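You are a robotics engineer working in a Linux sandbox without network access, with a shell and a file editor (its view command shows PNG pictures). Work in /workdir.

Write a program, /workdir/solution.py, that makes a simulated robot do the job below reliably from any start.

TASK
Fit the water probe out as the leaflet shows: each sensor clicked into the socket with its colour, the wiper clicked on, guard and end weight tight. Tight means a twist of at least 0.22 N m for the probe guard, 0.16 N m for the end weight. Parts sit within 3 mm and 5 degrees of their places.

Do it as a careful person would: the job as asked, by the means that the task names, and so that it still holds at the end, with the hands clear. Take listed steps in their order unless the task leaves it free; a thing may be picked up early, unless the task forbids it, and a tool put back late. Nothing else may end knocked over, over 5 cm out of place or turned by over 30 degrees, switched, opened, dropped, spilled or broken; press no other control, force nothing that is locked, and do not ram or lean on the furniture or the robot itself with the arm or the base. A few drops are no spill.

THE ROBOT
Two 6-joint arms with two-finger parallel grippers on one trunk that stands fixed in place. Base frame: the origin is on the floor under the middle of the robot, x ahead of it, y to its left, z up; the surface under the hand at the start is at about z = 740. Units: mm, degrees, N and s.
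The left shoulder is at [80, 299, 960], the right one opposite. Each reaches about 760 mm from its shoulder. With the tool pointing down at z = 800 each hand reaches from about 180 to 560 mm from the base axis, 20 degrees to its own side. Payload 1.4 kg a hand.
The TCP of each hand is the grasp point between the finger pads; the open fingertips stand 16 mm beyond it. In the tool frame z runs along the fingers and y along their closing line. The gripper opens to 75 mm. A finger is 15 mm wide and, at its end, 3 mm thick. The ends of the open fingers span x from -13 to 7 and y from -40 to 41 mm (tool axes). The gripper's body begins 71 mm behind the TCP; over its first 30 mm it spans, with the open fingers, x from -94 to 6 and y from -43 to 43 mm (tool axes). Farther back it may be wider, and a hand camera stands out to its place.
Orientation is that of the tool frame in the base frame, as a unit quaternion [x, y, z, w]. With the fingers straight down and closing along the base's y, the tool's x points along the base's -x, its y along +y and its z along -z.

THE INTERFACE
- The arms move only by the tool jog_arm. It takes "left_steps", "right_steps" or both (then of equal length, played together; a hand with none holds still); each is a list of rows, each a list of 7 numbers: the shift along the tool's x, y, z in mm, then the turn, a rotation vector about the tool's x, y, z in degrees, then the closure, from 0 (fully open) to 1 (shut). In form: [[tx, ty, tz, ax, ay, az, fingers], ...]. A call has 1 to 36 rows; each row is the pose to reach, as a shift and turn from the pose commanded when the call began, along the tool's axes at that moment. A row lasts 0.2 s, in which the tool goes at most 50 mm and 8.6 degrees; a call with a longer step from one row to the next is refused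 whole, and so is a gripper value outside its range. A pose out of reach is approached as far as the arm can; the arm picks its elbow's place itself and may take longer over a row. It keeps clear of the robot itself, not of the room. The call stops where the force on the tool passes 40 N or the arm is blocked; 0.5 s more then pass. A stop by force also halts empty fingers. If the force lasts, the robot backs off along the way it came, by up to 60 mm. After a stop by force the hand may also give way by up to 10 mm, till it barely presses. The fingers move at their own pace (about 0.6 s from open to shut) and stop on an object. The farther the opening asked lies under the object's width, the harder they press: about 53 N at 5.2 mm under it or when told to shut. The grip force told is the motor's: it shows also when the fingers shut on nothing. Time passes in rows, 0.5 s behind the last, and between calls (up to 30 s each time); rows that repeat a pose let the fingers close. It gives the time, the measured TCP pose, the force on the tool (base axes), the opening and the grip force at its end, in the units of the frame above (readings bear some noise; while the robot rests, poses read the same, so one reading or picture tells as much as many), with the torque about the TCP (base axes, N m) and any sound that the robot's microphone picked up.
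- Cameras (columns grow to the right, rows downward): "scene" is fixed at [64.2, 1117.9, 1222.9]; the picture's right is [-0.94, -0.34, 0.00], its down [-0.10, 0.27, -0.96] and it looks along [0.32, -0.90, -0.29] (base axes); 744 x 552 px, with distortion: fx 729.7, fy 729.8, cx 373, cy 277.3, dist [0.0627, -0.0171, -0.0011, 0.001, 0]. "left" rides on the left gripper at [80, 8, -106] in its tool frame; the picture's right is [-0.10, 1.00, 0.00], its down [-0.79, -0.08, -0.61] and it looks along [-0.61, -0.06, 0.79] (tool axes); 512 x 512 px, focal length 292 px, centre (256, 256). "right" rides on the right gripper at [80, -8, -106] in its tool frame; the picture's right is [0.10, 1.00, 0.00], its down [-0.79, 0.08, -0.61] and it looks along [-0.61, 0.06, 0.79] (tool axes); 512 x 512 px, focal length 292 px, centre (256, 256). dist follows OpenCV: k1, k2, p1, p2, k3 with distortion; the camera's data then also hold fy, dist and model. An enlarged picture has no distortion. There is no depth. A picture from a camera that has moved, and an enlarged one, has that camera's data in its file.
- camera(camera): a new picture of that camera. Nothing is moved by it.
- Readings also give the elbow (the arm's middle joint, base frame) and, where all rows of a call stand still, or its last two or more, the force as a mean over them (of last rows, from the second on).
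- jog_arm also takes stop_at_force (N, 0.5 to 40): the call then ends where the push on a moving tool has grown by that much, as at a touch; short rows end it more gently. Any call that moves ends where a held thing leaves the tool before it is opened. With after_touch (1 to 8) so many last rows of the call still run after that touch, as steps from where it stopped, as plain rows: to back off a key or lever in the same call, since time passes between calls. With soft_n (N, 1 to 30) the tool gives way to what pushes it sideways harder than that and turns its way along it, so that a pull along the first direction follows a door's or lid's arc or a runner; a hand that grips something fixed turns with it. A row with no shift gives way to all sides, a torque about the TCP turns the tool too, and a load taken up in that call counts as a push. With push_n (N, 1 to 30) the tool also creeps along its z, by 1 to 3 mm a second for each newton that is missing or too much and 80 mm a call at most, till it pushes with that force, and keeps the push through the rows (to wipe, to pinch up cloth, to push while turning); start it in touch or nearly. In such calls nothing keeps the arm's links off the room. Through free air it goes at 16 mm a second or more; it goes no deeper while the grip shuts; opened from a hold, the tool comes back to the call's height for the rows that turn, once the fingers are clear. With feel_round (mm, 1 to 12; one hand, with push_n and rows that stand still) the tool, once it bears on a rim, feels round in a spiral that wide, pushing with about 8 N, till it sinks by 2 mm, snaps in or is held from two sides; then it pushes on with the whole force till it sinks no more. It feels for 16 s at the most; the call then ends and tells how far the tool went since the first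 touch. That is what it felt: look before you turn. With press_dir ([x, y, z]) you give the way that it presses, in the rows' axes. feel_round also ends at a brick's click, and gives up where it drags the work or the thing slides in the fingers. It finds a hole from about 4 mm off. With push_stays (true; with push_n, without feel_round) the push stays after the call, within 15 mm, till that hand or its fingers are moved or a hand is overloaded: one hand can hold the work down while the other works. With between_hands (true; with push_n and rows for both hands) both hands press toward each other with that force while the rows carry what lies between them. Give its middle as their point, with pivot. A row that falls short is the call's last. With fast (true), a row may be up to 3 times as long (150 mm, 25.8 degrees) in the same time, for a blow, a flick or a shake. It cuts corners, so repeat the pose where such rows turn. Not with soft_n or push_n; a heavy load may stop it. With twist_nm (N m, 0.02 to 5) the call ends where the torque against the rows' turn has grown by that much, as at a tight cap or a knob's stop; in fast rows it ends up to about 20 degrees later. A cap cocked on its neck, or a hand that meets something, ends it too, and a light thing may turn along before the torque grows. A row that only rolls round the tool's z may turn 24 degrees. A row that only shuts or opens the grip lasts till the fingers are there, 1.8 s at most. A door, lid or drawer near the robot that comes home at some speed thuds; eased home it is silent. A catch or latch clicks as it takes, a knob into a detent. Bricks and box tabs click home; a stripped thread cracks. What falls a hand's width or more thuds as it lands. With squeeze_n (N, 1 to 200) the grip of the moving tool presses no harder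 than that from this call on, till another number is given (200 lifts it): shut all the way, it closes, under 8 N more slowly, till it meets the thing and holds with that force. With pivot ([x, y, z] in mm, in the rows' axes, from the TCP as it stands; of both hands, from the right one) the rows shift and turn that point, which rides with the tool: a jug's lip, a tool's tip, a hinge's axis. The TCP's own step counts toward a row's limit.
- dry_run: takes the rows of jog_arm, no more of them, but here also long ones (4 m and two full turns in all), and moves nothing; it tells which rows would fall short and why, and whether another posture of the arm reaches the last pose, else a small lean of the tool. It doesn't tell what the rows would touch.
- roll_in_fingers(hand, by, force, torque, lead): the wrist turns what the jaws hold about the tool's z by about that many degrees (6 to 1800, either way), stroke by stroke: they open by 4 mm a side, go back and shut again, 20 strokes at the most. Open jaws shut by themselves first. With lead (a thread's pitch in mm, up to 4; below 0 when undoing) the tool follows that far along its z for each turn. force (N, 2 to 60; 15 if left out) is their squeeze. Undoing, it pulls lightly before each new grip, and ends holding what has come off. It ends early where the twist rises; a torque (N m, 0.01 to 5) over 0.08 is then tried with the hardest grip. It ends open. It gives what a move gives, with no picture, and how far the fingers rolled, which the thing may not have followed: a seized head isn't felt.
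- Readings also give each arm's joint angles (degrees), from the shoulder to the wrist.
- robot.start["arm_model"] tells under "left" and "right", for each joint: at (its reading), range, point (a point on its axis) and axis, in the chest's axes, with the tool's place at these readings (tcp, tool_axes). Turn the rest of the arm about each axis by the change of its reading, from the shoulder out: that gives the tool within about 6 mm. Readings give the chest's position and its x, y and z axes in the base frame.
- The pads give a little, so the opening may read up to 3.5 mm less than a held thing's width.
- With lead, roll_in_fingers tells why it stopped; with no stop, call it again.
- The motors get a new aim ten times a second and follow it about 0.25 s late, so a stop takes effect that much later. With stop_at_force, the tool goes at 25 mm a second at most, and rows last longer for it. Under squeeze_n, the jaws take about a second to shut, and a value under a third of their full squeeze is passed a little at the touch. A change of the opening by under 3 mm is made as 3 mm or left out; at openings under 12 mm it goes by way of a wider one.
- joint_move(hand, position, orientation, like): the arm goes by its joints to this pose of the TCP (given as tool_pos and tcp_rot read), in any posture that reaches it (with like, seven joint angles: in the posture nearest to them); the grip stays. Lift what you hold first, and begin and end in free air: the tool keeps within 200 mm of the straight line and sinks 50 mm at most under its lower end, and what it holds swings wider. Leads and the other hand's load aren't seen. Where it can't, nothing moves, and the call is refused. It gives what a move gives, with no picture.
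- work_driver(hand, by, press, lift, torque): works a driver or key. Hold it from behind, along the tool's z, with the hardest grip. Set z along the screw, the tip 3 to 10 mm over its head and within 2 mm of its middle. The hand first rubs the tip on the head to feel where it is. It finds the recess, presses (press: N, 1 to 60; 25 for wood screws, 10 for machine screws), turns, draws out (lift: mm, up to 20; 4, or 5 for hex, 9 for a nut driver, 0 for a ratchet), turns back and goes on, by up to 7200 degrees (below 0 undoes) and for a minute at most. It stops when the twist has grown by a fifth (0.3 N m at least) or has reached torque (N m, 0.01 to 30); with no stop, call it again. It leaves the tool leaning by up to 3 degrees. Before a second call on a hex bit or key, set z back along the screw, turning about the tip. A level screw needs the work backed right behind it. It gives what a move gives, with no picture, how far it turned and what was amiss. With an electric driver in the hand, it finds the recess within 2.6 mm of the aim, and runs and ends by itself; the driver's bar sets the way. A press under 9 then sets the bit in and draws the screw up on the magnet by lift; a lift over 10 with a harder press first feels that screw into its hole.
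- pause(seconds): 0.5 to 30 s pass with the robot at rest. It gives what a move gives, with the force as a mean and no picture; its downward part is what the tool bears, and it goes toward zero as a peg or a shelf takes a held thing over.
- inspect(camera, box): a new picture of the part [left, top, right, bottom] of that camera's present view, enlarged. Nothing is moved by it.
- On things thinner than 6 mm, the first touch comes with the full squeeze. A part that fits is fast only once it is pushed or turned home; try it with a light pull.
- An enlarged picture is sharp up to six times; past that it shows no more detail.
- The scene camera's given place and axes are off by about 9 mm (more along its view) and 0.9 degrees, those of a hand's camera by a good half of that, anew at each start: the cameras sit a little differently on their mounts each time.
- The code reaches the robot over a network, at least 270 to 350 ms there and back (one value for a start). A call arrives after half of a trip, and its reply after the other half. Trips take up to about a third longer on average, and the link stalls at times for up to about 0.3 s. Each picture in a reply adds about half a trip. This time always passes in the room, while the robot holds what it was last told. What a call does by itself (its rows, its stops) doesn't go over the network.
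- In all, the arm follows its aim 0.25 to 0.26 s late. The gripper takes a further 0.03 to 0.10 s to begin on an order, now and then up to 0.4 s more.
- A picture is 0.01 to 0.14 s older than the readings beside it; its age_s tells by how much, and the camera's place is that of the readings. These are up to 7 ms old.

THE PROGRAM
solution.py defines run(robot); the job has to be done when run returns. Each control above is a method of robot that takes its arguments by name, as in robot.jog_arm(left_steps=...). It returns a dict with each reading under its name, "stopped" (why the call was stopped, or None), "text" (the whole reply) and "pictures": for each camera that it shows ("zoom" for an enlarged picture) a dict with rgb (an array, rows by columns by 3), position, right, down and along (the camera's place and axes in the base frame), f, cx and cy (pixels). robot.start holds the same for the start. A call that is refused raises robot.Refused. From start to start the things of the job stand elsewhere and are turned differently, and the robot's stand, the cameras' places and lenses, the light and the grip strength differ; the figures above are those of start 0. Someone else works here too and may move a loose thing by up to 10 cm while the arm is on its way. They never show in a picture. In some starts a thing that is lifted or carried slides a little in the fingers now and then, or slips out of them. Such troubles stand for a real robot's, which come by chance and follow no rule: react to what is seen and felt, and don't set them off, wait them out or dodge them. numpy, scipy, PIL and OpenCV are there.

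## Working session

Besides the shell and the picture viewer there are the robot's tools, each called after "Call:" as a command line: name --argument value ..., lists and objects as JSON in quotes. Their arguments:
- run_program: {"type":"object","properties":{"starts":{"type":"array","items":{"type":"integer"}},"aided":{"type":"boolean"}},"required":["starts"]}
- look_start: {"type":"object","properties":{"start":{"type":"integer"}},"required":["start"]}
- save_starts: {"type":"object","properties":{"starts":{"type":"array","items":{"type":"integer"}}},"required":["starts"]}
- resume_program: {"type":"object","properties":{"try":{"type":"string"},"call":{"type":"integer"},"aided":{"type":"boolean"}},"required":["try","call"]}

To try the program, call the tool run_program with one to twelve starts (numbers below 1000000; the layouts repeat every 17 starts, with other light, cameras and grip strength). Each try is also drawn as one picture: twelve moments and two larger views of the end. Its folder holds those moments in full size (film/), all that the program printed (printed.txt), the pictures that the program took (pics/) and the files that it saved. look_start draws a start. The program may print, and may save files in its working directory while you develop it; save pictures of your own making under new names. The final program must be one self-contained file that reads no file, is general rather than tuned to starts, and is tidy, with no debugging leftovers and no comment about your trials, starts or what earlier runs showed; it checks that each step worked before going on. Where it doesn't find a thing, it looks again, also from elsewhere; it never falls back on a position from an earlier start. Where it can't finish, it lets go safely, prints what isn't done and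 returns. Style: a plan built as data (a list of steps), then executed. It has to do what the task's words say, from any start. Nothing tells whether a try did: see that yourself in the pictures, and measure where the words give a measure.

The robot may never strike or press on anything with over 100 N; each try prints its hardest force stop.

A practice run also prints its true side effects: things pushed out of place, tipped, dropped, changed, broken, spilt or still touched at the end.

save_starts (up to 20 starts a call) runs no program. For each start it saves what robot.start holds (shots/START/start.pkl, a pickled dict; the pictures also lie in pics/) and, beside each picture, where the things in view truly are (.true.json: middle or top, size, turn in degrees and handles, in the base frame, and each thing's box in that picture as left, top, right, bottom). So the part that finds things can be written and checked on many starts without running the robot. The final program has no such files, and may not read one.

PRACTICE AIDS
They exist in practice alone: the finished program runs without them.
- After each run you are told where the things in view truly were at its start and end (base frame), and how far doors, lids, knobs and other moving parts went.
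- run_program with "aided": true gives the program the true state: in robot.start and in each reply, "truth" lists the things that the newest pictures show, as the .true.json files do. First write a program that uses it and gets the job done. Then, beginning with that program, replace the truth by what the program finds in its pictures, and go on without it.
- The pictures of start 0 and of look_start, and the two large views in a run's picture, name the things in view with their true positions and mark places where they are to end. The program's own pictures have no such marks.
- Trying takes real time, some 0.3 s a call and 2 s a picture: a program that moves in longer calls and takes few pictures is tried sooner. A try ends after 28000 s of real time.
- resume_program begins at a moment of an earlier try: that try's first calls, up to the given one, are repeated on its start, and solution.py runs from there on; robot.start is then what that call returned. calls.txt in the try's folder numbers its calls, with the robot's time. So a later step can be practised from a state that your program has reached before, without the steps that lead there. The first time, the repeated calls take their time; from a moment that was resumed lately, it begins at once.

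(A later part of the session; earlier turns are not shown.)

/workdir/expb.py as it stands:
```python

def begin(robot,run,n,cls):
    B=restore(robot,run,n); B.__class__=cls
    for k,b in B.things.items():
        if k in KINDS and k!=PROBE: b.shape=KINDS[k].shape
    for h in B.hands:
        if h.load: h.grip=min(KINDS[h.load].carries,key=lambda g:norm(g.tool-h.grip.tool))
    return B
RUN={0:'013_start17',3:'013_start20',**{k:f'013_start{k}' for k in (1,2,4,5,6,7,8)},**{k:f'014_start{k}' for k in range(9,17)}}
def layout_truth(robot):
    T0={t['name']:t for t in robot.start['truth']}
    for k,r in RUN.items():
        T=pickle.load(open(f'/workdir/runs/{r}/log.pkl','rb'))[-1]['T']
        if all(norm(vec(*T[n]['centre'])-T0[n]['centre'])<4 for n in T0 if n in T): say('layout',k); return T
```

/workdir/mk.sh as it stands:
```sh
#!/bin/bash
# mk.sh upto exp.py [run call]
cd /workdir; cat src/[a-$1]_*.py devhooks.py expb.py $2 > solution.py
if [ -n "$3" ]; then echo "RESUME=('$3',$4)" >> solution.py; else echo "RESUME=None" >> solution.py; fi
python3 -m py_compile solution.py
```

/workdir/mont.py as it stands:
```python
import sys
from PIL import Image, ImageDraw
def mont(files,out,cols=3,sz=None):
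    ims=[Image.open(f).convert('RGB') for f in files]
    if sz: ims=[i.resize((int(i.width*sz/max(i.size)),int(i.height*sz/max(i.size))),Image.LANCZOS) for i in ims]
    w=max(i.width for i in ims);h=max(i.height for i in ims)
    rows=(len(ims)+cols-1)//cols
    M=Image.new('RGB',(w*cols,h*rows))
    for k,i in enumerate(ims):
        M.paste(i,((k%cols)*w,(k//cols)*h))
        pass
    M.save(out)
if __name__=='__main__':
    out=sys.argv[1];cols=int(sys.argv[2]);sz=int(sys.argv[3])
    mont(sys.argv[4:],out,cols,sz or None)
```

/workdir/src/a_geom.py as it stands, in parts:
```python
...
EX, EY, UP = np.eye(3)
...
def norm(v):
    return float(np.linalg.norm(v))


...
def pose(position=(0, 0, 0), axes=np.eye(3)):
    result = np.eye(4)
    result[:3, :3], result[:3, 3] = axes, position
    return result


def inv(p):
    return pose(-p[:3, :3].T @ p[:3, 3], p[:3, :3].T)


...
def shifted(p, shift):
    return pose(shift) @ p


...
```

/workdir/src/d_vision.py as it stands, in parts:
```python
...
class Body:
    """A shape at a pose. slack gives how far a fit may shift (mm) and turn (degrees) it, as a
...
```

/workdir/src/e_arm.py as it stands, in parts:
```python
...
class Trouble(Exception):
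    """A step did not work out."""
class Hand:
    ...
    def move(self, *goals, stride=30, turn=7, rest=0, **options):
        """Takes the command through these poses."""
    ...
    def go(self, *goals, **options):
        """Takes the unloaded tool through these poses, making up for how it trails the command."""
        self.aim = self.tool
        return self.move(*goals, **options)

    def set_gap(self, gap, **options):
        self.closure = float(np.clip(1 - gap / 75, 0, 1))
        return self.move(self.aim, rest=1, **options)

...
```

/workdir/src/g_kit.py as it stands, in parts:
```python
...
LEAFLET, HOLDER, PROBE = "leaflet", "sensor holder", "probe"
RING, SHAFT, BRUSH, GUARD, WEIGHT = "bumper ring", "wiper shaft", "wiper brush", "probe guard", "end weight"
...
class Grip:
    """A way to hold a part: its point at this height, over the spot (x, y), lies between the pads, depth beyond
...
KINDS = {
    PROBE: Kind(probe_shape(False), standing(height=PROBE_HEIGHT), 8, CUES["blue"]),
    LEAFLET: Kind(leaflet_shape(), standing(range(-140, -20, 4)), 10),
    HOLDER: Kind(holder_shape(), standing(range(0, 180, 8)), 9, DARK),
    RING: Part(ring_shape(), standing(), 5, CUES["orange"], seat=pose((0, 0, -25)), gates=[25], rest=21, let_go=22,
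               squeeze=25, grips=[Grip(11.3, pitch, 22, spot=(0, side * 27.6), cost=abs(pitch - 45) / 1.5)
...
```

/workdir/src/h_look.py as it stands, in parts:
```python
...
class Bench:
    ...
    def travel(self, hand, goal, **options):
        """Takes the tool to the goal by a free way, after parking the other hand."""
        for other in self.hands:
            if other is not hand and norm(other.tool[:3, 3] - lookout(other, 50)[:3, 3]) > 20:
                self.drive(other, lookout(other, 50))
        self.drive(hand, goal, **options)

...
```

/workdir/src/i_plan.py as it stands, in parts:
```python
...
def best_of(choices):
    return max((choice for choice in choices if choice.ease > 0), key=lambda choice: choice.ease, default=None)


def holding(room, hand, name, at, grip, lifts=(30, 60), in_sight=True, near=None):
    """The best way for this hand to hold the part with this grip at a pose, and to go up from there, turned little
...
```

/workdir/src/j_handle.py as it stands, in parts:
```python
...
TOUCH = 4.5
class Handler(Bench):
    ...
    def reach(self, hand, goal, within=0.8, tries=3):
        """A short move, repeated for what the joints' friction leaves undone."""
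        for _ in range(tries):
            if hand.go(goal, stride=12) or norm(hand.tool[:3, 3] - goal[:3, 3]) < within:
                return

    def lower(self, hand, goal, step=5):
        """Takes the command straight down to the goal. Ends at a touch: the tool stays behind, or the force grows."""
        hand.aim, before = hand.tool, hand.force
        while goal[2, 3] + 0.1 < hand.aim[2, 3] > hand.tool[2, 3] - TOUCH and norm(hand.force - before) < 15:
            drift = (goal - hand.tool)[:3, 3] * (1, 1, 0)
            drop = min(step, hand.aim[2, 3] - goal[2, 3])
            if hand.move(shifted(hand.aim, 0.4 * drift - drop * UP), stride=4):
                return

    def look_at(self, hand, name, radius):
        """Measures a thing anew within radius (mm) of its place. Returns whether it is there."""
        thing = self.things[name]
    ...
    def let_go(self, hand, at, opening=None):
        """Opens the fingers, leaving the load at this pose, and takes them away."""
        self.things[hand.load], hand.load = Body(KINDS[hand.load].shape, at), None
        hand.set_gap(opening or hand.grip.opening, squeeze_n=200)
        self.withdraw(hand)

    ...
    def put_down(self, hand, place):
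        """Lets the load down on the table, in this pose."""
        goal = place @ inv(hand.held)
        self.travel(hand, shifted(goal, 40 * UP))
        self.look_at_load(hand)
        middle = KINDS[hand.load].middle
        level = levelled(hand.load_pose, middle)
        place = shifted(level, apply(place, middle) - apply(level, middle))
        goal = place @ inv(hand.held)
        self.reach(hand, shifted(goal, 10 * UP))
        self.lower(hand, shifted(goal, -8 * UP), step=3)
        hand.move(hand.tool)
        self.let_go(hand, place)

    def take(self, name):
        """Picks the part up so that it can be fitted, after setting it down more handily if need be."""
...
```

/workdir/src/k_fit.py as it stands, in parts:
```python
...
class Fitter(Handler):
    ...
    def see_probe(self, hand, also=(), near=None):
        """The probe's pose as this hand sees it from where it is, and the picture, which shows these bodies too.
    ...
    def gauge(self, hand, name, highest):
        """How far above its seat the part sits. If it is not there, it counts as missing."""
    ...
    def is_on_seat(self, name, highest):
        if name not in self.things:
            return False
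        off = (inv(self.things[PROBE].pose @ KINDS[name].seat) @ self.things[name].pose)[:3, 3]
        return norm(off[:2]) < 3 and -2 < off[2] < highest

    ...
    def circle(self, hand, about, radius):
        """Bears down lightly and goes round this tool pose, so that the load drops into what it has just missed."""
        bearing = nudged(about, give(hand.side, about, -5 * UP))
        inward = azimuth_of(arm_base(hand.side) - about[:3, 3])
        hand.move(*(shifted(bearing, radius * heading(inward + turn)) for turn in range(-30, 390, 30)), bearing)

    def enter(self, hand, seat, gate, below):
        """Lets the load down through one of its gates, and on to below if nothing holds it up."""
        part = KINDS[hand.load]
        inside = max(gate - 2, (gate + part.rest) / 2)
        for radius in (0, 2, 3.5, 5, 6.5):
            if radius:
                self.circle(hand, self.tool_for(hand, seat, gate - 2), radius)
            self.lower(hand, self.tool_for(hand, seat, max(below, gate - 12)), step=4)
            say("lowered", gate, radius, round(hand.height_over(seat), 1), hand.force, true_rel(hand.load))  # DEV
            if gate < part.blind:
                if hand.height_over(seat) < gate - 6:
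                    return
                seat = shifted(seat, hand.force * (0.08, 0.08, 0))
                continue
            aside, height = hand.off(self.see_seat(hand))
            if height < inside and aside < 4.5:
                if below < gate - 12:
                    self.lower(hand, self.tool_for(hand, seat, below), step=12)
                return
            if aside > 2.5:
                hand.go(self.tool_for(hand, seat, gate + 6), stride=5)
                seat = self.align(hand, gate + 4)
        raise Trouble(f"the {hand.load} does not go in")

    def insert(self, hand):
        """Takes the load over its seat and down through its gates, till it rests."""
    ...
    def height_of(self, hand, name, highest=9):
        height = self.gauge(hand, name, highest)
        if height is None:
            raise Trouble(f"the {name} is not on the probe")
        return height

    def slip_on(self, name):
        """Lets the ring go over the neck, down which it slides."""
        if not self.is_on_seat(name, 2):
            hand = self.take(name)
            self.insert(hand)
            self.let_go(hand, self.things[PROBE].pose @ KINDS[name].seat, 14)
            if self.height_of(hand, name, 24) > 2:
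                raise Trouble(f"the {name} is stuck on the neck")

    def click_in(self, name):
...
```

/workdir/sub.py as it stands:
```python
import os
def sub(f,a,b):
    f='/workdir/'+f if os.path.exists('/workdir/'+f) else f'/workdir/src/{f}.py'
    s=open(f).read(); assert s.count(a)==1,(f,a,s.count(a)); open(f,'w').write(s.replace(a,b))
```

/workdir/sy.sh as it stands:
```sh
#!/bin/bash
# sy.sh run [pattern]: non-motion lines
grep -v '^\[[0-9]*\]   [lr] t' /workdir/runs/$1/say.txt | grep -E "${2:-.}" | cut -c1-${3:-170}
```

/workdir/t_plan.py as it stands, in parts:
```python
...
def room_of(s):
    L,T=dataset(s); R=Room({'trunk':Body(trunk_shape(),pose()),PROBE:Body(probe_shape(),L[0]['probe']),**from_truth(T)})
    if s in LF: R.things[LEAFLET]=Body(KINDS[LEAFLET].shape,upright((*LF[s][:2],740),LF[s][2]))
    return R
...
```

Call:
run_program --starts '[28,29,30,32,33,18,19]' --aided true

```text
start 28: the program ran to its end; ended at 297 s after 189 calls; force stops 0; side effects: wj bumper is still touched; picture: runs/052_start28/film.png
truly, at the start (base frame, mm): bumper ring middle [686.0, -13.0, 745.0], turned 112.0 degrees; green oxygen sensor middle [550.0, 300.0, 783.0], turned -123.0 degrees; blue acidity sensor middle [530.0, 270.0, 783.0], turned -123.0 degrees; yellow turbidity sensor middle [510.0, 240.0, 783.0], turned -123.0 degrees; red conductivity sensor middle [491.0, 210.0, 783.0], turned -123.0 degrees; wiper shaft middle [471.0, 180.0, 795.0], turned -123.0 degrees; wiper brush middle [445.0, 141.0, 780.0], turned -123.0 degrees; probe guard middle [526.0, -207.0, 769.0], turned 173.0 degrees; end weight middle [420.0, -316.0, 750.0], turned -10.0 degrees; silicone bung middle [520.0, 515.0, 753.0], turned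 -90.0 degrees; filter funnel middle [590.0, 575.0, 779.0], turned -90.0 degrees; funnel lid middle [585.0, 455.0, 753.0], turned -90.0 degrees; sensor holder middle [498.0, 222.0, 765.0], turned -123.0 degrees; suction flask middle [555.0, 697.0, 795.0], turned -90.0 degrees
truly, at the end (base frame, mm): bumper ring middle [220.0, 442.0, 1069.0], turned -176.0 degrees; green oxygen sensor middle [550.0, 300.0, 783.0], turned -123.0 degrees; blue acidity sensor middle [530.0, 270.0, 783.0], turned -123.0 degrees; yellow turbidity sensor middle [510.0, 240.0, 783.0], turned -123.0 degrees; red conductivity sensor middle [491.0, 210.0, 783.0], turned -123.0 degrees; wiper shaft middle [471.0, 180.0, 795.0], turned -123.0 degrees; wiper brush middle [445.0, 141.0, 780.0], turned -123.0 degrees; probe guard middle [526.0, -207.0, 769.0], turned 173.0 degrees; end weight middle [420.0, -316.0, 750.0], turned -10.0 degrees
Trying again: the probe is not to be made out.
Trying again: the probe is not to be made out.
Trying again: the probe is not to be made out.
Trying again: the probe is not to be made out.
Stopped: the probe is not to be made out.
Not done: bumper ring, blue sensor, red sensor, green sensor, yellow sensor, wiper shaft, wiper brush, probe guard, end weight.

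start 29: the program ran to its end; ended at 919 s after 558 calls; force stops 0; side effects: none; picture: runs/052_start29/film.png
truly, at the start (base frame, mm): bumper ring middle [451.0, -437.0, 745.0], turned -137.0 degrees; green oxygen sensor middle [459.0, 266.0, 783.0], turned -92.0 degrees; blue acidity sensor middle [458.0, 230.0, 783.0], turned -92.0 degrees; yellow turbidity sensor middle [457.0, 194.0, 783.0], turned -92.0 degrees; red conductivity sensor middle [455.0, 158.0, 783.0], turned -92.0 degrees; wiper shaft middle [454.0, 122.0, 795.0], turned -92.0 degrees; wiper brush middle [452.0, 75.0, 780.0], turned -92.0 degrees; probe guard middle [602.0, -227.0, 769.0], turned 50.0 degrees; end weight middle [447.0, -314.0, 750.0], turned -51.0 degrees; silicone bung middle [520.0, 515.0, 753.0], turned -90.0 degrees; funnel lid middle [585.0, 455.0, 753.0], turned -90.0 degrees; sensor holder middle [456.0, 172.0, 765.0], turned -92.0 degrees; filter funnel middle [590.0, 575.0, 779.0], turned -90.0 degrees; suction flask middle [555.0, 697.0, 795.0], turned -90.0 degrees
truly, at the end (base frame, mm): bumper ring middle [560.0, -40.0, 830.0], turned -91.0 degrees; green oxygen sensor middle [572.0, -52.0, 877.0], turned -121.0 degrees; blue acidity sensor middle [548.0, -29.0, 877.0], turned -87.0 degrees; yellow turbidity sensor middle [572.0, -29.0, 877.0], turned -146.0 degrees; red conductivity sensor middle [548.0, -52.0, 877.0], turned -95.0 degrees; wiper shaft middle [560.0, -40.0, 889.0], turned -135.0 degrees; wiper brush middle [560.0, -47.0, 931.0], turned -90.0 degrees; probe guard middle [560.0, -40.0, 902.0], turned -114.0 degrees; end weight middle [560.0, -40.0, 971.0], turned -27.0 degrees
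The probe is fitted out.

start 30: the program ran to its end; ended at 893 s after 541 calls; force stops 0; side effects: none; picture: runs/052_start30/film.png
truly, at the start (base frame, mm): bumper ring middle [342.0, 104.0, 745.0], turned -58.0 degrees; green oxygen sensor middle [490.0, 345.0, 783.0], turned -86.0 degrees; blue acidity sensor middle [492.0, 309.0, 783.0], turned -86.0 degrees; yellow turbidity sensor middle [495.0, 273.0, 783.0], turned -86.0 degrees; red conductivity sensor middle [497.0, 237.0, 783.0], turned -86.0 degrees; wiper shaft middle [499.0, 201.0, 795.0], turned -86.0 degrees; wiper brush middle [503.0, 155.0, 780.0], turned -86.0 degrees; probe guard middle [601.0, -195.0, 769.0], turned 76.0 degrees; end weight middle [623.0, -9.0, 750.0], turned -38.0 degrees; silicone bung middle [470.0, 615.0, 753.0], turned -90.0 degrees; funnel lid middle [535.0, 555.0, 753.0], turned -90.0 degrees; filter funnel middle [540.0, 675.0, 779.0], turned -90.0 degrees; sensor holder middle [496.0, 251.0, 765.0], turned -86.0 degrees
truly, at the end (base frame, mm): bumper ring middle [509.0, 60.0, 830.0], turned -62.0 degrees; green oxygen sensor middle [522.0, 48.0, 877.0], turned -121.0 degrees; blue acidity sensor middle [498.0, 72.0, 877.0], turned -92.0 degrees; yellow turbidity sensor middle [522.0, 72.0, 877.0], turned -154.0 degrees; red conductivity sensor middle [498.0, 48.0, 877.0], turned -95.0 degrees; wiper shaft middle [510.0, 60.0, 889.0], turned -74.0 degrees; wiper brush middle [510.0, 53.0, 931.0], turned -91.0 degrees; probe guard middle [510.0, 60.0, 902.0], turned -171.0 degrees; end weight middle [510.0, 60.0, 971.0], turned -23.0 degrees
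The probe is fitted out.

start 32: the program ran to its end; ended at 340 s after 220 calls; force stops 0; side effects: none; picture: runs/052_start32/film.png
truly, at the start (base frame, mm): bumper ring middle [580.0, -181.0, 745.0], turned -71.0 degrees; green oxygen sensor middle [436.0, 372.0, 783.0], turned -59.0 degrees; blue acidity sensor middle [455.0, 341.0, 783.0], turned -59.0 degrees; yellow turbidity sensor middle [474.0, 310.0, 783.0], turned -59.0 degrees; red conductivity sensor middle [493.0, 279.0, 783.0], turned -59.0 degrees; wiper shaft middle [511.0, 249.0, 795.0], turned -59.0 degrees; wiper brush middle [536.0, 209.0, 780.0], turned -59.0 degrees; probe guard middle [611.0, -53.0, 769.0], turned 21.0 degrees; end weight middle [371.0, -285.0, 750.0], turned -47.0 degrees; sensor holder middle [485.0, 291.0, 765.0], turned -59.0 degrees; funnel lid middle [585.0, 555.0, 753.0], turned -90.0 degrees
truly, at the end (base frame, mm): bumper ring middle [560.0, 60.0, 835.0], turned -48.0 degrees; green oxygen sensor middle [436.0, 372.0, 783.0], turned -59.0 degrees; blue acidity sensor middle [455.0, 341.0, 783.0], turned -59.0 degrees; yellow turbidity sensor middle [474.0, 310.0, 783.0], turned -59.0 degrees; red conductivity sensor middle [493.0, 279.0, 783.0], turned -59.0 degrees; wiper shaft middle [511.0, 249.0, 795.0], turned -59.0 degrees; wiper brush middle [536.0, 209.0, 780.0], turned -59.0 degrees; probe guard middle [611.0, -53.0, 769.0], turned 21.0 degrees; end weight middle [371.0, -285.0, 750.0], turned -47.0 degrees
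Trying again: the bumper ring is stuck on the neck.
Trying again: neither hand can take the bumper ring.
Trying again: neither hand can take the bumper ring.
Trying again: neither hand can take the bumper ring.
Stopped: neither hand can take the bumper ring.
Not done: bumper ring, blue sensor, red sensor, green sensor, yellow sensor, wiper shaft, wiper brush, probe guard, end weight.

start 33: the program ran to its end; ended at 1052 s after 620 calls; force stops 0; side effects: none; picture: runs/052_start33/film.png
truly, at the start (base frame, mm): bumper ring middle [603.0, -249.0, 745.0], turned 18.0 degrees; green oxygen sensor middle [437.0, 287.0, 783.0], turned -82.0 degrees; blue acidity sensor middle [442.0, 251.0, 783.0], turned -82.0 degrees; yellow turbidity sensor middle [447.0, 215.0, 783.0], turned -82.0 degrees; red conductivity sensor middle [451.0, 180.0, 783.0], turned -82.0 degrees; wiper shaft middle [456.0, 144.0, 795.0], turned -82.0 degrees; wiper brush middle [462.0, 98.0, 780.0], turned -82.0 degrees; probe guard middle [424.0, -241.0, 769.0], turned 57.0 degrees; end weight middle [527.0, -431.0, 750.0], turned -124.0 degrees; silicone bung middle [520.0, 515.0, 753.0], turned -90.0 degrees; sensor holder middle [450.0, 194.0, 765.0], turned -82.0 degrees; funnel lid middle [585.0, 455.0, 753.0], turned -90.0 degrees; filter funnel middle [590.0, 575.0, 779.0], turned -90.0 degrees; suction flask middle [555.0, 697.0, 795.0], turned -90.0 degrees
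truly, at the end (base frame, mm): bumper ring middle [560.0, -41.0, 830.0], turned 44.0 degrees; green oxygen sensor middle [572.0, -52.0, 877.0], turned -116.0 degrees; blue acidity sensor middle [548.0, -29.0, 877.0], turned -81.0 degrees; yellow turbidity sensor middle [572.0, -29.0, 877.0], turned -144.0 degrees; red conductivity sensor middle [548.0, -52.0, 877.0], turned -91.0 degrees; wiper shaft middle [560.0, -40.0, 889.0], turned -134.0 degrees; wiper brush middle [560.0, -47.0, 931.0], turned -90.0 degrees; probe guard middle [560.0, -40.0, 902.0], turned -166.0 degrees; end weight middle [560.0, -40.0, 971.0], turned -80.0 degrees
Trying again: the probe is not to be made out.
Trying again: the bumper ring does not go in.
Trying again: the probe is not to be made out.
The probe is fitted out.

start 18: the program ran to its end; ended at 1106 s after 658 calls; force stops 0; side effects: none; picture: runs/052_start18/film.png
truly, at the start (base frame, mm): bumper ring middle [406.0, -75.0, 745.0], turned -94.0 degrees; green oxygen sensor middle [581.0, 258.0, 783.0], turned -111.0 degrees; blue acidity sensor middle [568.0, 225.0, 783.0], turned -111.0 degrees; yellow turbidity sensor middle [555.0, 191.0, 783.0], turned -111.0 degrees; red conductivity sensor middle [542.0, 158.0, 783.0], turned -111.0 degrees; wiper shaft middle [529.0, 124.0, 795.0], turned -111.0 degrees; wiper brush middle [512.0, 81.0, 780.0], turned -111.0 degrees; probe guard middle [328.0, -255.0, 769.0], turned 126.0 degrees; end weight middle [666.0, -392.0, 750.0], turned -179.0 degrees; silicone bung middle [470.0, 465.0, 753.0], turned -90.0 degrees; filter funnel middle [540.0, 525.0, 779.0], turned -90.0 degrees; funnel lid middle [535.0, 405.0, 753.0], turned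 -90.0 degrees; suction flask middle [505.0, 647.0, 795.0], turned -90.0 degrees
truly, at the end (base frame, mm): bumper ring middle [510.0, -90.0, 830.0], turned -109.0 degrees; green oxygen sensor middle [522.0, -102.0, 877.0], turned -145.0 degrees; blue acidity sensor middle [498.0, -79.0, 877.0], turned -107.0 degrees; yellow turbidity sensor middle [522.0, -79.0, 877.0], turned -172.0 degrees; red conductivity sensor middle [498.0, -102.0, 877.0], turned -114.0 degrees; wiper shaft middle [510.0, -90.0, 889.0], turned -160.0 degrees; wiper brush middle [510.0, -97.0, 931.0], turned -90.0 degrees; probe guard middle [510.0, -90.0, 902.0], turned -86.0 degrees; end weight middle [510.0, -90.0, 971.0], turned -144.0 degrees; silicone bung middle [470.0, 465.0, 753.0], turned -90.0 degrees
Trying again: the probe guard slipped out of the fingers.
The probe is fitted out.

start 19: the program ran to its end; ended at 953 s after 538 calls; force stops 0; side effects: none; picture: runs/052_start19/film.png
truly, at the start (base frame, mm): bumper ring middle [405.0, -367.0, 745.0], turned 98.0 degrees; green oxygen sensor middle [593.0, 307.0, 783.0], turned -117.0 degrees; blue acidity sensor middle [577.0, 274.0, 783.0], turned -117.0 degrees; yellow turbidity sensor middle [561.0, 242.0, 783.0], turned -117.0 degrees; red conductivity sensor middle [545.0, 210.0, 783.0], turned -117.0 degrees; wiper shaft middle [529.0, 178.0, 795.0], turned -117.0 degrees; wiper brush middle [508.0, 136.0, 780.0], turned -117.0 degrees; probe guard middle [535.0, -234.0, 769.0], turned -64.0 degrees; end weight middle [439.0, -75.0, 750.0], turned -114.0 degrees; silicone bung middle [520.0, 565.0, 753.0], turned -90.0 degrees; funnel lid middle [585.0, 505.0, 753.0], turned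 -90.0 degrees; filter funnel middle [590.0, 625.0, 779.0], turned -90.0 degrees
truly, at the end (base frame, mm): bumper ring middle [560.0, 10.0, 830.0], turned 156.0 degrees; green oxygen sensor middle [572.0, -2.0, 877.0], turned -139.0 degrees; blue acidity sensor middle [548.0, 21.0, 877.0], turned -115.0 degrees; yellow turbidity sensor middle [572.0, 21.0, 877.0], turned -179.0 degrees; red conductivity sensor middle [548.0, -2.0, 877.0], turned -123.0 degrees; wiper shaft middle [560.0, 10.0, 889.0], turned -133.0 degrees; wiper brush middle [560.0, 3.0, 931.0], turned -90.0 degrees; probe guard middle [560.0, 10.0, 902.0], turned 70.0 degrees; end weight middle [560.0, 10.0, 971.0], turned -99.0 degrees
Trying again: the probe guard is not where it was.
The probe is fitted out.
```

```bash
cd /workdir; ./sy.sh 052_start28 'offsets|STEP|choice|look|probe probe|probe bumper|load|lowered|rel |TROUBLE' 160 | head -32; echo; ./sy.sh 052_start33 'STEP|choice|probe bumper|lowered|rel |TROUBLE' 160 | head -44
```

```text
[11] offsets [ 0.    0.21 -0.56 -1.32  0.25  1.39 -0.   -0.  ] [571.89 -41.17 850.  ] 89.4151765753964
[13] offsets [ 0.    0.56 -0.88 -1.18  0.14  1.19 -0.    0.  ] [570.43 -41.46 850.  ] 89.87253657740312
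[15] offsets [ 0.    0.71 -1.04 -1.08  0.08  1.3   0.   -0.  ] [570.45 -41.79 850.  ] 89.92202223986776
[17] offsets [ 0.    0.77 -1.09 -1.04  0.12  1.42 -0.    0.  ] [570.36 -41.43 850.  ] 89.94374538276445
[20] offsets [-0.    0.22  0.09  1.8  -0.8  -1.8   7.39 -1.24] [562.47 -40.78 850.  ] 89.85212412764851
[22] offsets [-0.06  0.48 -0.24  2.19 -0.74 -2.06  8.1  -0.44] [562.11 -41.06 850.  ] 89.94697121901261
[24] offsets [-0.06  0.39 -0.16  2.24 -0.79 -1.95  8.11 -0.08] [562.08 -41.45 850.  ] 89.94157373818497
[26] offsets [-0.05  0.23  0.04  2.25 -0.78 -1.87  8.47  0.16] [561.64 -41.8  850.  ] 89.9244307401928
[55] STEP bumper ring 34 96.8
[55] choice bumper ring left 5 15 False
[58] look bumper ring 0.99 [687.08 -14.57 740.18] [ 8.92 -3.41  0.18] [-0.01  0.08 -0.  ] ('T', 686, -13, 740, 112, 0)
[60] look bumper ring 1.0 [685.79 -15.96 741.13] [-1.28 -1.39  0.95] [ 0.05 -0.2  -0.  ] ('T', 686, -13, 740, 112, 0)
[66] load bumper ring 0.95 [-2.65 -0.83 -2.39] [ 0.74 -0.43 -0.89]
[68] probe bumper ring 0.93 [0.18 0.24 2.37] [-0.18 -0.16 -0.02]
[68] load bumper ring 0.96 [ 0.08  0.13 -0.11] [-0.05 -0.12  0.13]
[68] rel [-1.6  0.9 47.4  1.1 -0.2] ('T', 558, -40, 872, 90, 1)
[70] probe bumper ring 0.85 [-0.96 -0.48  0.94] [-0.09 -0.03 -0.03]
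[70] load bumper ring 0.98 [ 0.01  0.1  -0.18] [-0.02 -0.22  0.11]
[70] rel [ 1.1 -0.2 32.5  0.1  0.2] ('T', 559, -37, 858, 90, 0)
[72] probe bumper ring 0.82 [-1.4  -1.39  0.69] [-0.    0.04  0.01]
[72] load bumper ring 1.0 [ 0.31  0.22 -0.31] [0.12 0.15 0.02]
[72] rel [ 1.2 -0.4 28.7  0.1 -0. ] ('T', 560, -38, 854, 90, 0)
[74] probe bumper ring 0.8 [-1.18 -1.39  0.74] [-0.02  0.15  0.02]
[74] load bumper ring 1.0 [ 0.11  0.1  -0.14] [0.02 0.03 0.06]
[74] rel [ 0.  -0.4 28.2 -0.   0.1] ('T', 560, -39, 853, 90, 0)
[77] lowered 25 0 24.1 [-1.5  1.9  3.6] ('T', 561, -40, 849, 90, 0)
[78] probe bumper ring 0.64 [-1.16 -1.33  0.49] [-0.07  0.1   0.  ]
[78] load bumper ring 1.0 [-0.    0.02  0.06] [ 0.06 -0.33 -0.08]
[78] rel [-0.7 -1.5 24.3  0.5  0.7] ('T', 561, -40, 849, 90, 0)
[80] lowered 25 2 22.2 [-1.4  0.3  9.3] ('T', 560, -39, 849, 90, 1)
[81] probe bumper ring 0.67 [-1.58 -0.11 -1.24] [-0.05  0.11  0.  ]
[81] load bumper ring 1.0 [ 0.21  0.09 -0.15] [-0.02  0.15  0.13]

[61] STEP bumper ring 40 108.9
[61] choice bumper ring right 0 19 False
[74] probe bumper ring 0.92 [0.08 0.33 0.24] [ 0.14  0.01 -0.12]
[74] rel [ 0.1  0.6 50.4  0.3  0.6] ('T', 559, -40, 875, 44, 1)
[76] probe bumper ring 0.7 [ 0.32 -0.6   0.29] [ 0.07  0.13 -0.  ]
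[76] rel [-0.2  0.1 28.6  0.2  0.1] ('T', 560, -41, 853, 44, 0)
[79] lowered 25 0 22.7 [ 0.6 -0.3  8.5] ('T', 560, -41, 849, 44, 0)
[80] probe bumper ring 0.72 [ 0.18 -0.42 -0.75] [ 0.12 -0.03 -0.  ]
[80] rel [-0.3 -0.4 23.6  0.1  0.3] ('T', 560, -41, 849, 44, 0)
[82] lowered 25 2 21.4 [-4.6 -2.9  9.8] ('T', 560, -41, 849, 43, 0)
[83] probe bumper ring 0.69 [-0.77 -0.37 -2.15] [-0.02  0.11 -0.  ]
[83] rel [-0.2 -0.5 23.8 -0.4  0.1] ('T', 560, -41, 849, 43, 0)
[85] lowered 25 3.5 20.8 [-1.1 -0.5 11.4] ('T', 560, -41, 849, 43, 1)
[86] probe bumper ring 0.71 [-0.85 -1.13 -2.68] [-0.16  0.23 -0.  ]
[86] rel [-0.2 -0.6 23.8  0.  -0.5] ('T', 560, -41, 849, 43, 1)
[88] lowered 25 5 19.6 [-6.2 -2.3 13.1] ('T', 560, -41, 848, 43, 1)
[89] probe bumper ring 0.65 [-1.81 -0.99 -3.67] [-0.18  0.41  0.  ]
[89] rel [-0.3 -0.5 23.6  0.5 -0.4] ('T', 560, -41, 848, 43, 1)
[90] lowered 25 6.5 18.4 [-5.2 -1.8 14.5] ('T', 560, -41, 849, 43, 0)
[91] probe bumper ring 0.32 [-2.9  -2.3  -2.83] [0.03 0.03 0.02]
[91] TROUBLE the probe is not to be made out ('T', 560, -41, 849, 43, 0)
[91] STEP bumper ring 43 159.3
[93] probe bumper ring 0.72 [-1.72  1.32 -0.62] [ 0.04  0.01 -0.  ]
[93] rel [-7.8 11.4 27.1  0.3 -4.5] ('T', 549, -48, 849, 43, 4)
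[95] probe bumper ring 0.68 [-1.25  2.14 -0.79] [-0.    0.18  0.01]
[95] rel [-7.6 10.9 26.1  0.7 -2.1] ('T', 549, -48, 850, 43, 2)
[97] probe bumper ring 0.68 [-0.63  0.43 -0.43] [0.07 0.1  0.01]
[97] rel [ 1.4  3.4 25.2  0.6 -0.5] ('T', 556, -39, 850, 43, 1)
[99] probe bumper ring 0.65 [ 0.11 -0.75  0.2 ] [ 0.08  0.06 -0.  ]
[99] rel [ 1.   0.6 26.1  0.5 -0.1] ('T', 559, -39, 851, 43, 1)
[101] probe bumper ring 0.69 [ 0.22 -0.48  0.61] [ 0.06  0.1  -0.01]
[101] rel [-0.2  0.6 28.6  0.3  0.2] ('T', 559, -40, 853, 43, 0)
[104] lowered 25 0 22.2 [-6.6 -2.5  6.6] ('T', 560, -40, 848, 43, 1)
[105] probe bumper ring 0.69 [ 0.11 -0.58 -0.89] [0.08 0.07 0.01]
[105] rel [ 0.1 -0.1 23.4  0.3  0.5] ('T', 560, -40, 848, 43, 1)
[107] lowered 25 2 21.4 [-2.6 -0.2  8.8] ('T', 560, -40, 849, 44, 0)
[108] probe bumper ring 0.73 [-0.61 -0.5  -1.86] [-0.08  0.2   0.02]
[108] rel [-0.  -0.1 23.6 -0.  -0.2] ('T', 560, -40, 849, 44, 0)
[110] lowered 25 3.5 20.3 [-5.9 -2.6  9.4] ('T', 560, -40, 848, 43, 1)
[111] probe bumper ring 0.64 [-0.85 -1.17 -2.72] [-0.17  0.3  -0.04]
[111] rel [-0.  -0.1 23.5  0.2 -0.3] ('T', 560, -40, 848, 43, 1)
[112] lowered 25 5 19.3 [-6.8 -2.1 11.5] ('T', 560, -40, 849, 43, 0)
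[113] probe bumper ring 0.73 [-1.22 -1.96 -3.76] [-0.25  0.37 -0.03]
[113] rel [-0.  -0.1 23.6 -0.1  0.1] ('T', 560, -40, 849, 43, 0)
```

```bash
cd /workdir && ./sy.sh 052_start32 'STEP|choice|lowered|rel |gauge|TROUBLE' 160 | head -20; ls runs/052_start28/dbg | grep -E "probe_|load" | head -12;  ls runs/052_start32/dbg | grep -E "gauge" | head
```

```text
[59] STEP bumper ring 47 104.5
[59] choice bumper ring right 0 19 False
[71] rel [-3.3  4.5 50.1 -0.5  0.1] ('T', 555, 56, 875, -47, 0)
[73] rel [ 0.2 -1.2 27.6 -0.3 -0.2] ('T', 561, 60, 852, -47, 0)
[75] rel [ 0.3 -0.3 28.1  0.   0. ] ('T', 560, 60, 853, -47, 0)
[78] lowered 25 0 20.5 [-4.1 -2.4 -0.4] ('T', 560, 60, 846, -47, 0)
[79] rel [ 0.2 -0.2 21.2  0.2  0. ] ('T', 560, 60, 846, -47, 0)
[82] gauge bumper ring 0.64 [-0.14 -0.08  4.04] [-0.08 -0.04 -0.01] ('T', 560, 60, 824, -48, 7)
[82] TROUBLE the bumper ring is stuck on the neck ('T', 560, 60, 824, -48, 7)
[82] STEP bumper ring 50 143.7
[116] TROUBLE neither hand can take the bumper ring ('T', 560, 60, 824, -48, 7)
[116] STEP bumper ring 52 194.5
[150] TROUBLE neither hand can take the bumper ring ('T', 560, 60, 824, -48, 7)
[150] STEP bumper ring 54 241.4
[184] TROUBLE neither hand can take the bumper ring ('T', 560, 60, 824, -48, 7)
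[184] STEP bumper ring 56 288.9
[218] TROUBLE neither hand can take the bumper ring ('T', 560, 60, 824, -48, 7)
0066_load_ring.jpg
0068_load_ring.jpg
0068_probe_ring.jpg
0070_load_ring.jpg
0070_probe_ring.jpg
0072_load_ring.jpg
0072_probe_ring.jpg
0074_load_ring.jpg
0074_probe_ring.jpg
0078_load_ring.jpg
0078_probe_ring.jpg
0081_load_ring.jpg
0082_gauge_ring.jpg
```

```bash
cd /workdir && python3 mont.py tmp/m.jpg 4 380 runs/052_start28/dbg/00{74,78,81}_load* $(ls runs/052_start28/dbg/*_probe_ring* | sed -n '8p;11p') runs/052_start33/dbg/0080_load* runs/052_start33/dbg/0091_probe* runs/052_start32/dbg/0082_g*; ./sy.sh 052_start28 'lowered|rel |TROUBLE|probe bumper' 130 | sed -n '15,40p'; grep -E '^\[(7[5-9]|8[01])\]   ' runs/052_start32/say.txt | cut -c1-150; ./sy.sh 052_start33 'lowered|rel |TROUBLE|gauge' 130 | awk '/^\[1[2-6]/' | tail -12
```

```text
[83] lowered 25 3.5 20.6 [-7.8  5.  11.4] ('T', 560, -39, 849, 90, 0)
[84] probe bumper ring 0.63 [-2.66 -0.84 -2.82] [-0.06  0.22  0.  ]
[84] rel [ 0.  -0.6 24.1 -0.3 -0.1] ('T', 560, -39, 849, 90, 0)
[85] lowered 25 5 19.5 [-6.6  4.9 13.8] ('T', 560, -39, 849, 90, 0)
[86] probe bumper ring 0.65 [-3.48  0.12 -3.94] [-0.02  0.27  0.  ]
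[86] rel [ 0.4 -0.5 24.2 -0.1 -0.3] ('T', 560, -39, 849, 90, 0)
[87] lowered 25 6.5 18.4 [-4.8  4.3 13.3] ('T', 560, -39, 849, 90, 0)
[88] probe bumper ring 0.15 [-1.1  -2.85 -4.59] [ 0.04 -0.04 -0.  ]
[88] TROUBLE the probe is not to be made out ('T', 560, -39, 849, 90, 0)
[90] probe bumper ring 0.65 [-1.18  0.29 -0.18] [-0.09  0.08  0.  ]
[90] rel [ 6.1 10.5 25.9  1.5 -1.7] ('T', 549, -34, 849, 92, 2)
[92] probe bumper ring 0.69 [-1.82 -0.87 -2.43] [0.03 0.06 0.  ]
[92] rel [ 6.9 11.4 26.6  1.  -3.3] ('T', 549, -33, 850, 91, 3)
[94] probe bumper ring 0.69 [-1.66 -1.17 -1.93] [-0.07  0.17  0.  ]
[94] rel [ 3.8  4.  25.4 -0.3 -0.8] ('T', 556, -36, 850, 91, 1)
[96] probe bumper ring 0.65 [-1.63 -1.42 -0.83] [-0.08  0.13 -0.  ]
[96] rel [ 1.  -0.7 25.1 -0.7 -0.1] ('T', 561, -39, 850, 92, 1)
[98] probe bumper ring 0.67 [-1.64 -1.55 -0.15] [-0.1   0.16  0.  ]
[98] rel [ 0.7 -1.  25.  -0.3  0.3] ('T', 561, -39, 850, 92, 1)
[100] probe bumper ring 0.69 [-1.82 -1.79  0.39] [-0.13  0.2  -0.  ]
[100] rel [ 0.5  1.  25.2 -0.3 -0.3] ('T', 559, -39, 850, 92, 1)
[103] lowered 25 0 24.8 [ 2.5 -1.1  6.7] ('T', 560, -41, 850, 92, 0)
[104] probe bumper ring 0.65 [-1.05 -1.37  0.03] [-0.12  0.13 -0.  ]
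[104] rel [-1.2 -0.1 25.1  0.2  0.5] ('T', 560, -41, 850, 92, 0)
[107] lowered 25 2 23.0 [-4.   2.7 10. ] ('T', 560, -41, 850, 92, 0)
[108] probe bumper ring 0.67 [-2.16 -1.02 -1.68] [-0.13  0.21 -0.  ]
[76]   r t137.6 [572.7   32.41 870.73] n2 err [-0.37 -1.28  1.2 ] [-0.07  0.02 -0.18] F[2.2, 0.8, 0.7] T[0.0, 0.05, -0.02] gap 4.1/23.6  
[77]   r t138.8 [572.68  33.41 868.04] n2 err [-0.45 -0.72  2.51] [ 0.03 -0.1  -0.01] F[-0.3, 0.9, 1.3] T[-0.02, 0.07, -0.02] gap 4.1/23.9  
[78]   r t139.8 [572.99  32.91 866.03] n1 err [-0.23 -1.26  1.08] [-0.07  0.02 -0.18] F[-4.1, -2.4, -0.4] T[-0.03, 0.04, -0.03] gap 4.1/24.1  
[80]   r t142.3 [572.89  32.92 866.23] n2 err [-0.32 -1.26  1.28] [-0.07  0.02 -0.18] F[-0.5, -0.2, -0.1] T[0.02, 0.01, 0.03] gap 14.1/0.1 {'squeeze_n
[81]   r t143.7 [567.43  29.53 893.97] n3 err [ 0.38  0.57 -2.25] [ 0.07 -0.02  0.18] F[5.0, 2.8, -0.8] T[0.05, -0.03, 0.05] gap 14.1/0.1  
[137] rel [ 0.3 -0.8 23.3  0.1  0.3] ('T', 561, -40, 848, 43, 0)
[139] lowered 25 5 20.1 [-4.1 -0.8 10.7] ('T', 561, -40, 848, 44, 0)
[140] rel [ 0.2 -0.7 23.5 -0.1 -0.3] ('T', 561, -40, 848, 44, 0)
[141] lowered 25 6.5 18.3 [-5.8 -1.4 12.9] ('T', 561, -40, 848, 43, 0)
[142] TROUBLE the probe is not to be made out ('T', 561, -40, 848, 43, 0)
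[144] rel [-6.5 14.4 26.7  0.4 -3.5] ('T', 546, -47, 849, 43, 4)
[146] rel [-7.3 13.8 26.7  0.5 -3.7] ('T', 546, -48, 849, 44, 4)
[148] rel [ 0.  -0.8 25.   0.8  0.4] ('T', 560, -40, 850, 43, 1)
[150] rel [ 0.1  0.4 28.   0.5  0.3] ('T', 559, -40, 853, 43, 1)
[153] lowered 25 0 22.1 [-6.7 -3.4  4.7] ('T', 559, -40, 848, 43, 1)
[154] rel [ 0.3  0.2 22.9  0.5  0.5] ('T', 559, -40, 848, 43, 1)
[157] gauge bumper ring 1.0 [-0.59 -0.37 -0.15] [-0.08 -0.2   0.01] ('T', 560, -41, 825, 44, 0)
```

View /workdir/tmp/m.jpg

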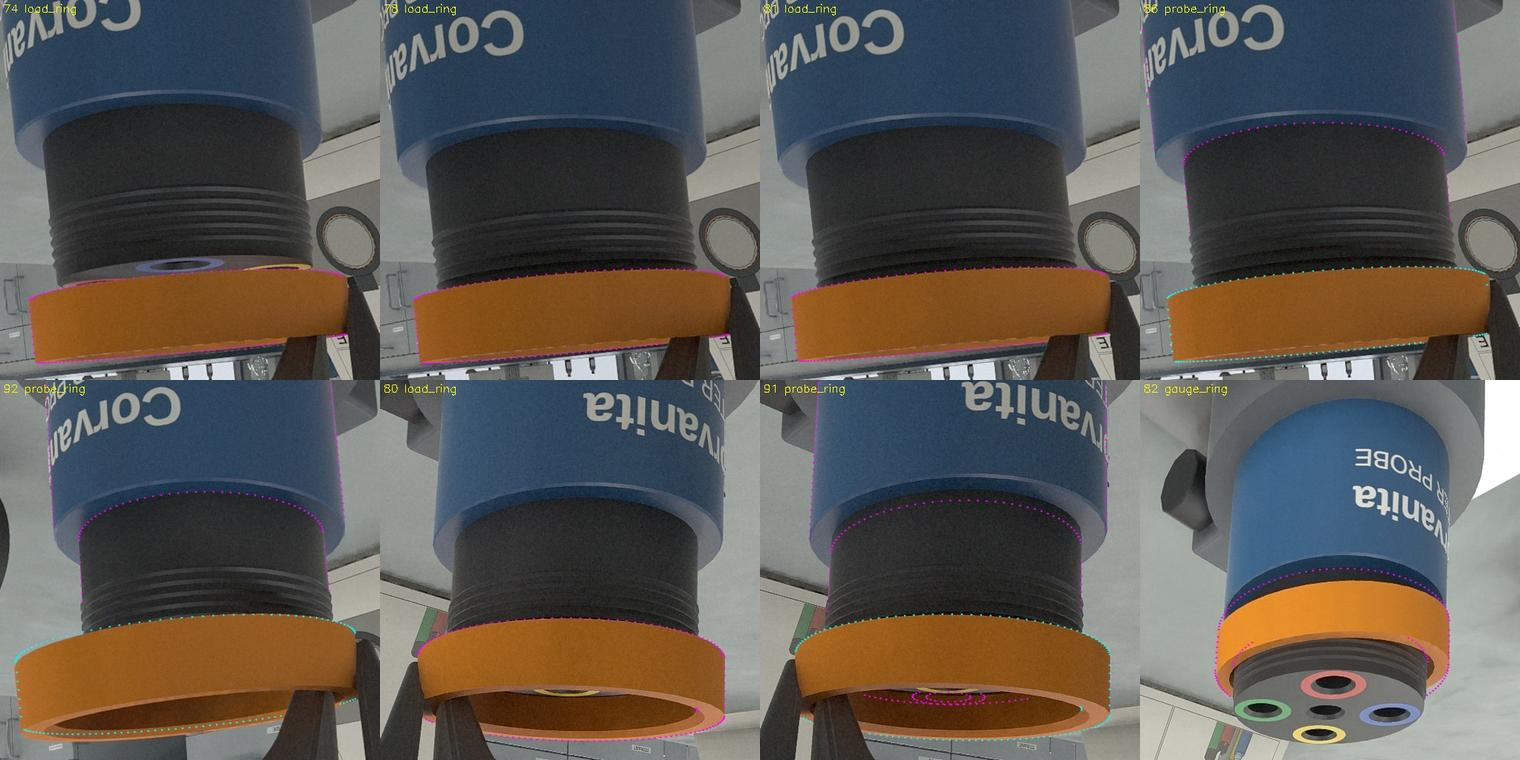

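```bash
cd /workdir && tail -4 runs/052_start28/say.txt | cut -c1-200; python3 - <<'E'
from sub import sub
sub('e_arm','''    def set_gap(self, gap''','''    def ease_off(self):
        """Takes the command back to the tool, which then barely presses."""
        self.move(shifted(self.tool, -1.5 * UP), stride=10)

    def set_gap(self, gap''')
sub('j_handle','''        while goal[2, 3] + 0.1 < hand.aim[2, 3] > hand.tool[2, 3] - TOUCH and norm(hand.force - before) < 15:
''','''        while hand.aim[2, 3] > goal[2, 3] + 0.1:
''')
sub('j_handle','''            if hand.move(shifted(hand.aim, 0.4 * drift - drop * UP), stride=4):
                return
''','''            if hand.move(shifted(hand.aim, 0.4 * drift - drop * UP), stride=4):
                return
            if hand.tool[2, 3] > hand.aim[2, 3] + TOUCH or norm(hand.force - before) > 15:
                return hand.ease_off()
''')
sub('j_handle','''        hand.move(hand.tool)
        self.let_go(hand, place)''','''        hand.ease_off()
        self.let_go(hand, place)''')
sub('k_fit','''for turn in range(-30, 390, 30)), bearing)
''','''for turn in range(-30, 390, 30)), bearing)
        hand.ease_off()
''')
sub('k_fit','''        """Lets the load down through one of its gates, and on to below if nothing holds it up."""
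''','''        """Lets the load down through one of its gates, and on to below if nothing holds it up.
        What is to drop to its seat only has to be centred, as a fingertip may keep it from going in."""
''')
sub('k_fit','''            if height < inside and aside < 4.5:
''','''            if height < inside and aside < 4.5 or part.let_go and radius and aside < 1.2:
''')
sub('k_fit','''    def slip_on(self, name):
        """Lets the ring go over the neck, down which it slides."""
        if not self.is_on_seat(name, 2):
            hand = self.take(name)
            self.insert(hand)
            self.let_go(hand, self.things[PROBE].pose @ KINDS[name].seat, 14)
            if self.height_of(hand, name, 24) > 2:
                raise Trouble(f"the {name} is stuck on the neck")
''','''    def tamp(self, name):
        """Presses the ring down with a fingertip on either side of the neck. Returns the hand."""
        seat = self.things[PROBE].pose @ KINDS[name].seat
        self.things[name] = Body(KINDS[name].shape, seat)
        choice = best_of(holding(self.room, hand, name, seat, grip) for hand in self.hands for grip in TAMPS)
        if choice is None:
            raise Trouble(f"the {name} cannot be reached")
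        hand, hand.closure = choice.hand, 1 - choice.grip.opening / 75
        self.travel(hand, shifted(choice.tool, 28 * UP))
        tool = self.see_probe(hand)[0] @ inv(self.things[PROBE].pose) @ choice.tool
        self.reach(hand, shifted(tool, 24 * UP))
        self.lower(hand, shifted(tool, -11 * UP), step=4)
        hand.go(shifted(tool, 28 * UP), stride=12)
        return hand

    def slip_on(self, name):
        """Lets the ring go over the neck, down which it slides; if it sticks, it is pressed down."""
        if not self.is_on_seat(name, 25):
            hand = self.take(name)
            self.insert(hand)
            self.let_go(hand, self.things[PROBE].pose @ KINDS[name].seat, 14)
            height = self.gauge(hand, name, 24)
            if height is not None and height < 1.5:
                return
        if self.height_of(self.tamp(name), name, 24) > 1.5:
            raise Trouble(f"the {name} is stuck on the neck")
''')
sub('k_fit','''        hand, hand.closure = choice.hand, 1 - choice.grip.opening / 75
''','''        hand = choice.hand
        hand.closure = 1 - choice.grip.opening / 75
''')
open('src/g_kit.py','a').write('''TAMPS = [Grip(21, pitch, 54, 16) for pitch in (35, 45, 55)]
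''')
E
cat > t_tamp.py <<'E'
from t_plan import *
for s in range(17):
    R=room_of(s); seat=R.things[PROBE].pose@KINDS[RING].seat; R.things[RING]=Body(KINDS[RING].shape,seat)
    c=best_of(holding(R,h,RING,seat,g) for h in hands for g in TAMPS); print(s,c and (c.hand.name,TAMPS.index(c.grip),round(c.ease)),end='; ')
E
python3 t_tamp.py; ls runs/052_start32/ck; cat exp0.py
```

```text
[186]   l t289.4 [650.36  36.78 773.59] n3 err [-38.54  25.32 -23.8 ] [4.17 5.4  0.51] F[-2.6, 1.0, 2.5] T[-0.1, -0.07, -0.01] gap 4.7/21.6  left hand out of reach, approached as far as the arm can: r
[187]   l t290.5 [650.54  36.28 770.9 ] n2 err [-38.36  24.83 -26.49] [4.05 5.31 0.47] F[-0.8, 1.0, 1.6] T[-0.05, -0.06, 0.04] gap 4.7/21.3  left hand out of reach, approached as far as the arm can: r
[188]   l t296.2 [ 196.87  458.92 1079.27] n24 err [ 1.88 -1.95  4.27] [0.43 0.18 0.05] F[0.1, -1.4, -3.6] T[0.05, -0.01, 0.07] gap 4.7/21.1  
[189]   r t297.3 [ 195.51 -460.54 1075.68] n1 err [0.53 0.33 0.67] [-0.02  0.15  0.25] F[0.7, -1.5, 1.5] T[0.01, 0.04, 0.04] gap 75.1/0.0  
0 ('R', 0, 6); 1 ('R', 0, 6); 2 ('L', 0, 6); 3 ('R', 0, 6); 4 ('L', 0, 6); 5 ('L', 0, 6); 6 ('L', 0, 6); 7 ('R', 0, 6); 8 ('R', 0, 6); 9 ('L', 0, 6); 10 ('L', 0, 6); 11 ('L', 1, 6); 12 ('L', 1, 6); 13 ('R', 0, 6); 14 ('L', 0, 6); 15 ('L', 0, 6); 16 ('L', 1, 6); 116.pkl
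150.pkl
184.pkl
59.pkl
82.pkl
```

```bash
cd /workdir && cat > exp26.py <<'E'
_plan=plan_for
def plan_for(b): return _plan(b)[:2]
E
./mk.sh l exp26.py 052_start32 82
```

```text
(no output)
```

Call:
resume_program --try "052_start32" --call 82 --aided true

```text
start 32: the program crashed; ended at 144 s after 0 calls; force stops 0; side effects: none; picture: runs/053_start32/film.png
truly, at the start (base frame, mm): bumper ring middle [580.0, -181.0, 745.0], turned -71.0 degrees; green oxygen sensor middle [436.0, 372.0, 783.0], turned -59.0 degrees; blue acidity sensor middle [455.0, 341.0, 783.0], turned -59.0 degrees; yellow turbidity sensor middle [474.0, 310.0, 783.0], turned -59.0 degrees; red conductivity sensor middle [493.0, 279.0, 783.0], turned -59.0 degrees; wiper shaft middle [511.0, 249.0, 795.0], turned -59.0 degrees; wiper brush middle [536.0, 209.0, 780.0], turned -59.0 degrees; probe guard middle [611.0, -53.0, 769.0], turned 21.0 degrees; end weight middle [371.0, -285.0, 750.0], turned -47.0 degrees; sensor holder middle [485.0, 291.0, 765.0], turned -59.0 degrees; funnel lid middle [585.0, 555.0, 753.0], turned -90.0 degrees
truly, at the end (base frame, mm): bumper ring middle [560.0, 60.0, 835.0], turned -48.0 degrees; green oxygen sensor middle [436.0, 372.0, 783.0], turned -59.0 degrees; blue acidity sensor middle [455.0, 341.0, 783.0], turned -59.0 degrees; yellow turbidity sensor middle [474.0, 310.0, 783.0], turned -59.0 degrees; red conductivity sensor middle [493.0, 279.0, 783.0], turned -59.0 degrees; wiper shaft middle [511.0, 249.0, 795.0], turned -59.0 degrees; wiper brush middle [536.0, 209.0, 780.0], turned -59.0 degrees; probe guard middle [611.0, -53.0, 769.0], turned 21.0 degrees; sensor holder middle [485.0, 291.0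, 765.0], turned -59.0 degrees; probe leaflet middle [888.0, 75.0, 873.0], turned -85.0 degrees
Traceback (most recent call last):
  File "solution.py", line 1912, in run
    bench = Fitter(robot)
  File "solution.py", line 1157, in __init__
    self.link, self.room = Link(robot), Room({"trunk": Body(trunk_shape(), pose())})
                           ~~~~^^^^^^^
  File "solution.py", line 891, in __init__
    self.first_mounts = {hand.name: inv(hand.tool) @ self.first_views[hand.name].pose for hand in self.hands}
                                                     ~~~~~~~~~~~~~~~~^^^^^^^^^^^
KeyError: 'left'
```

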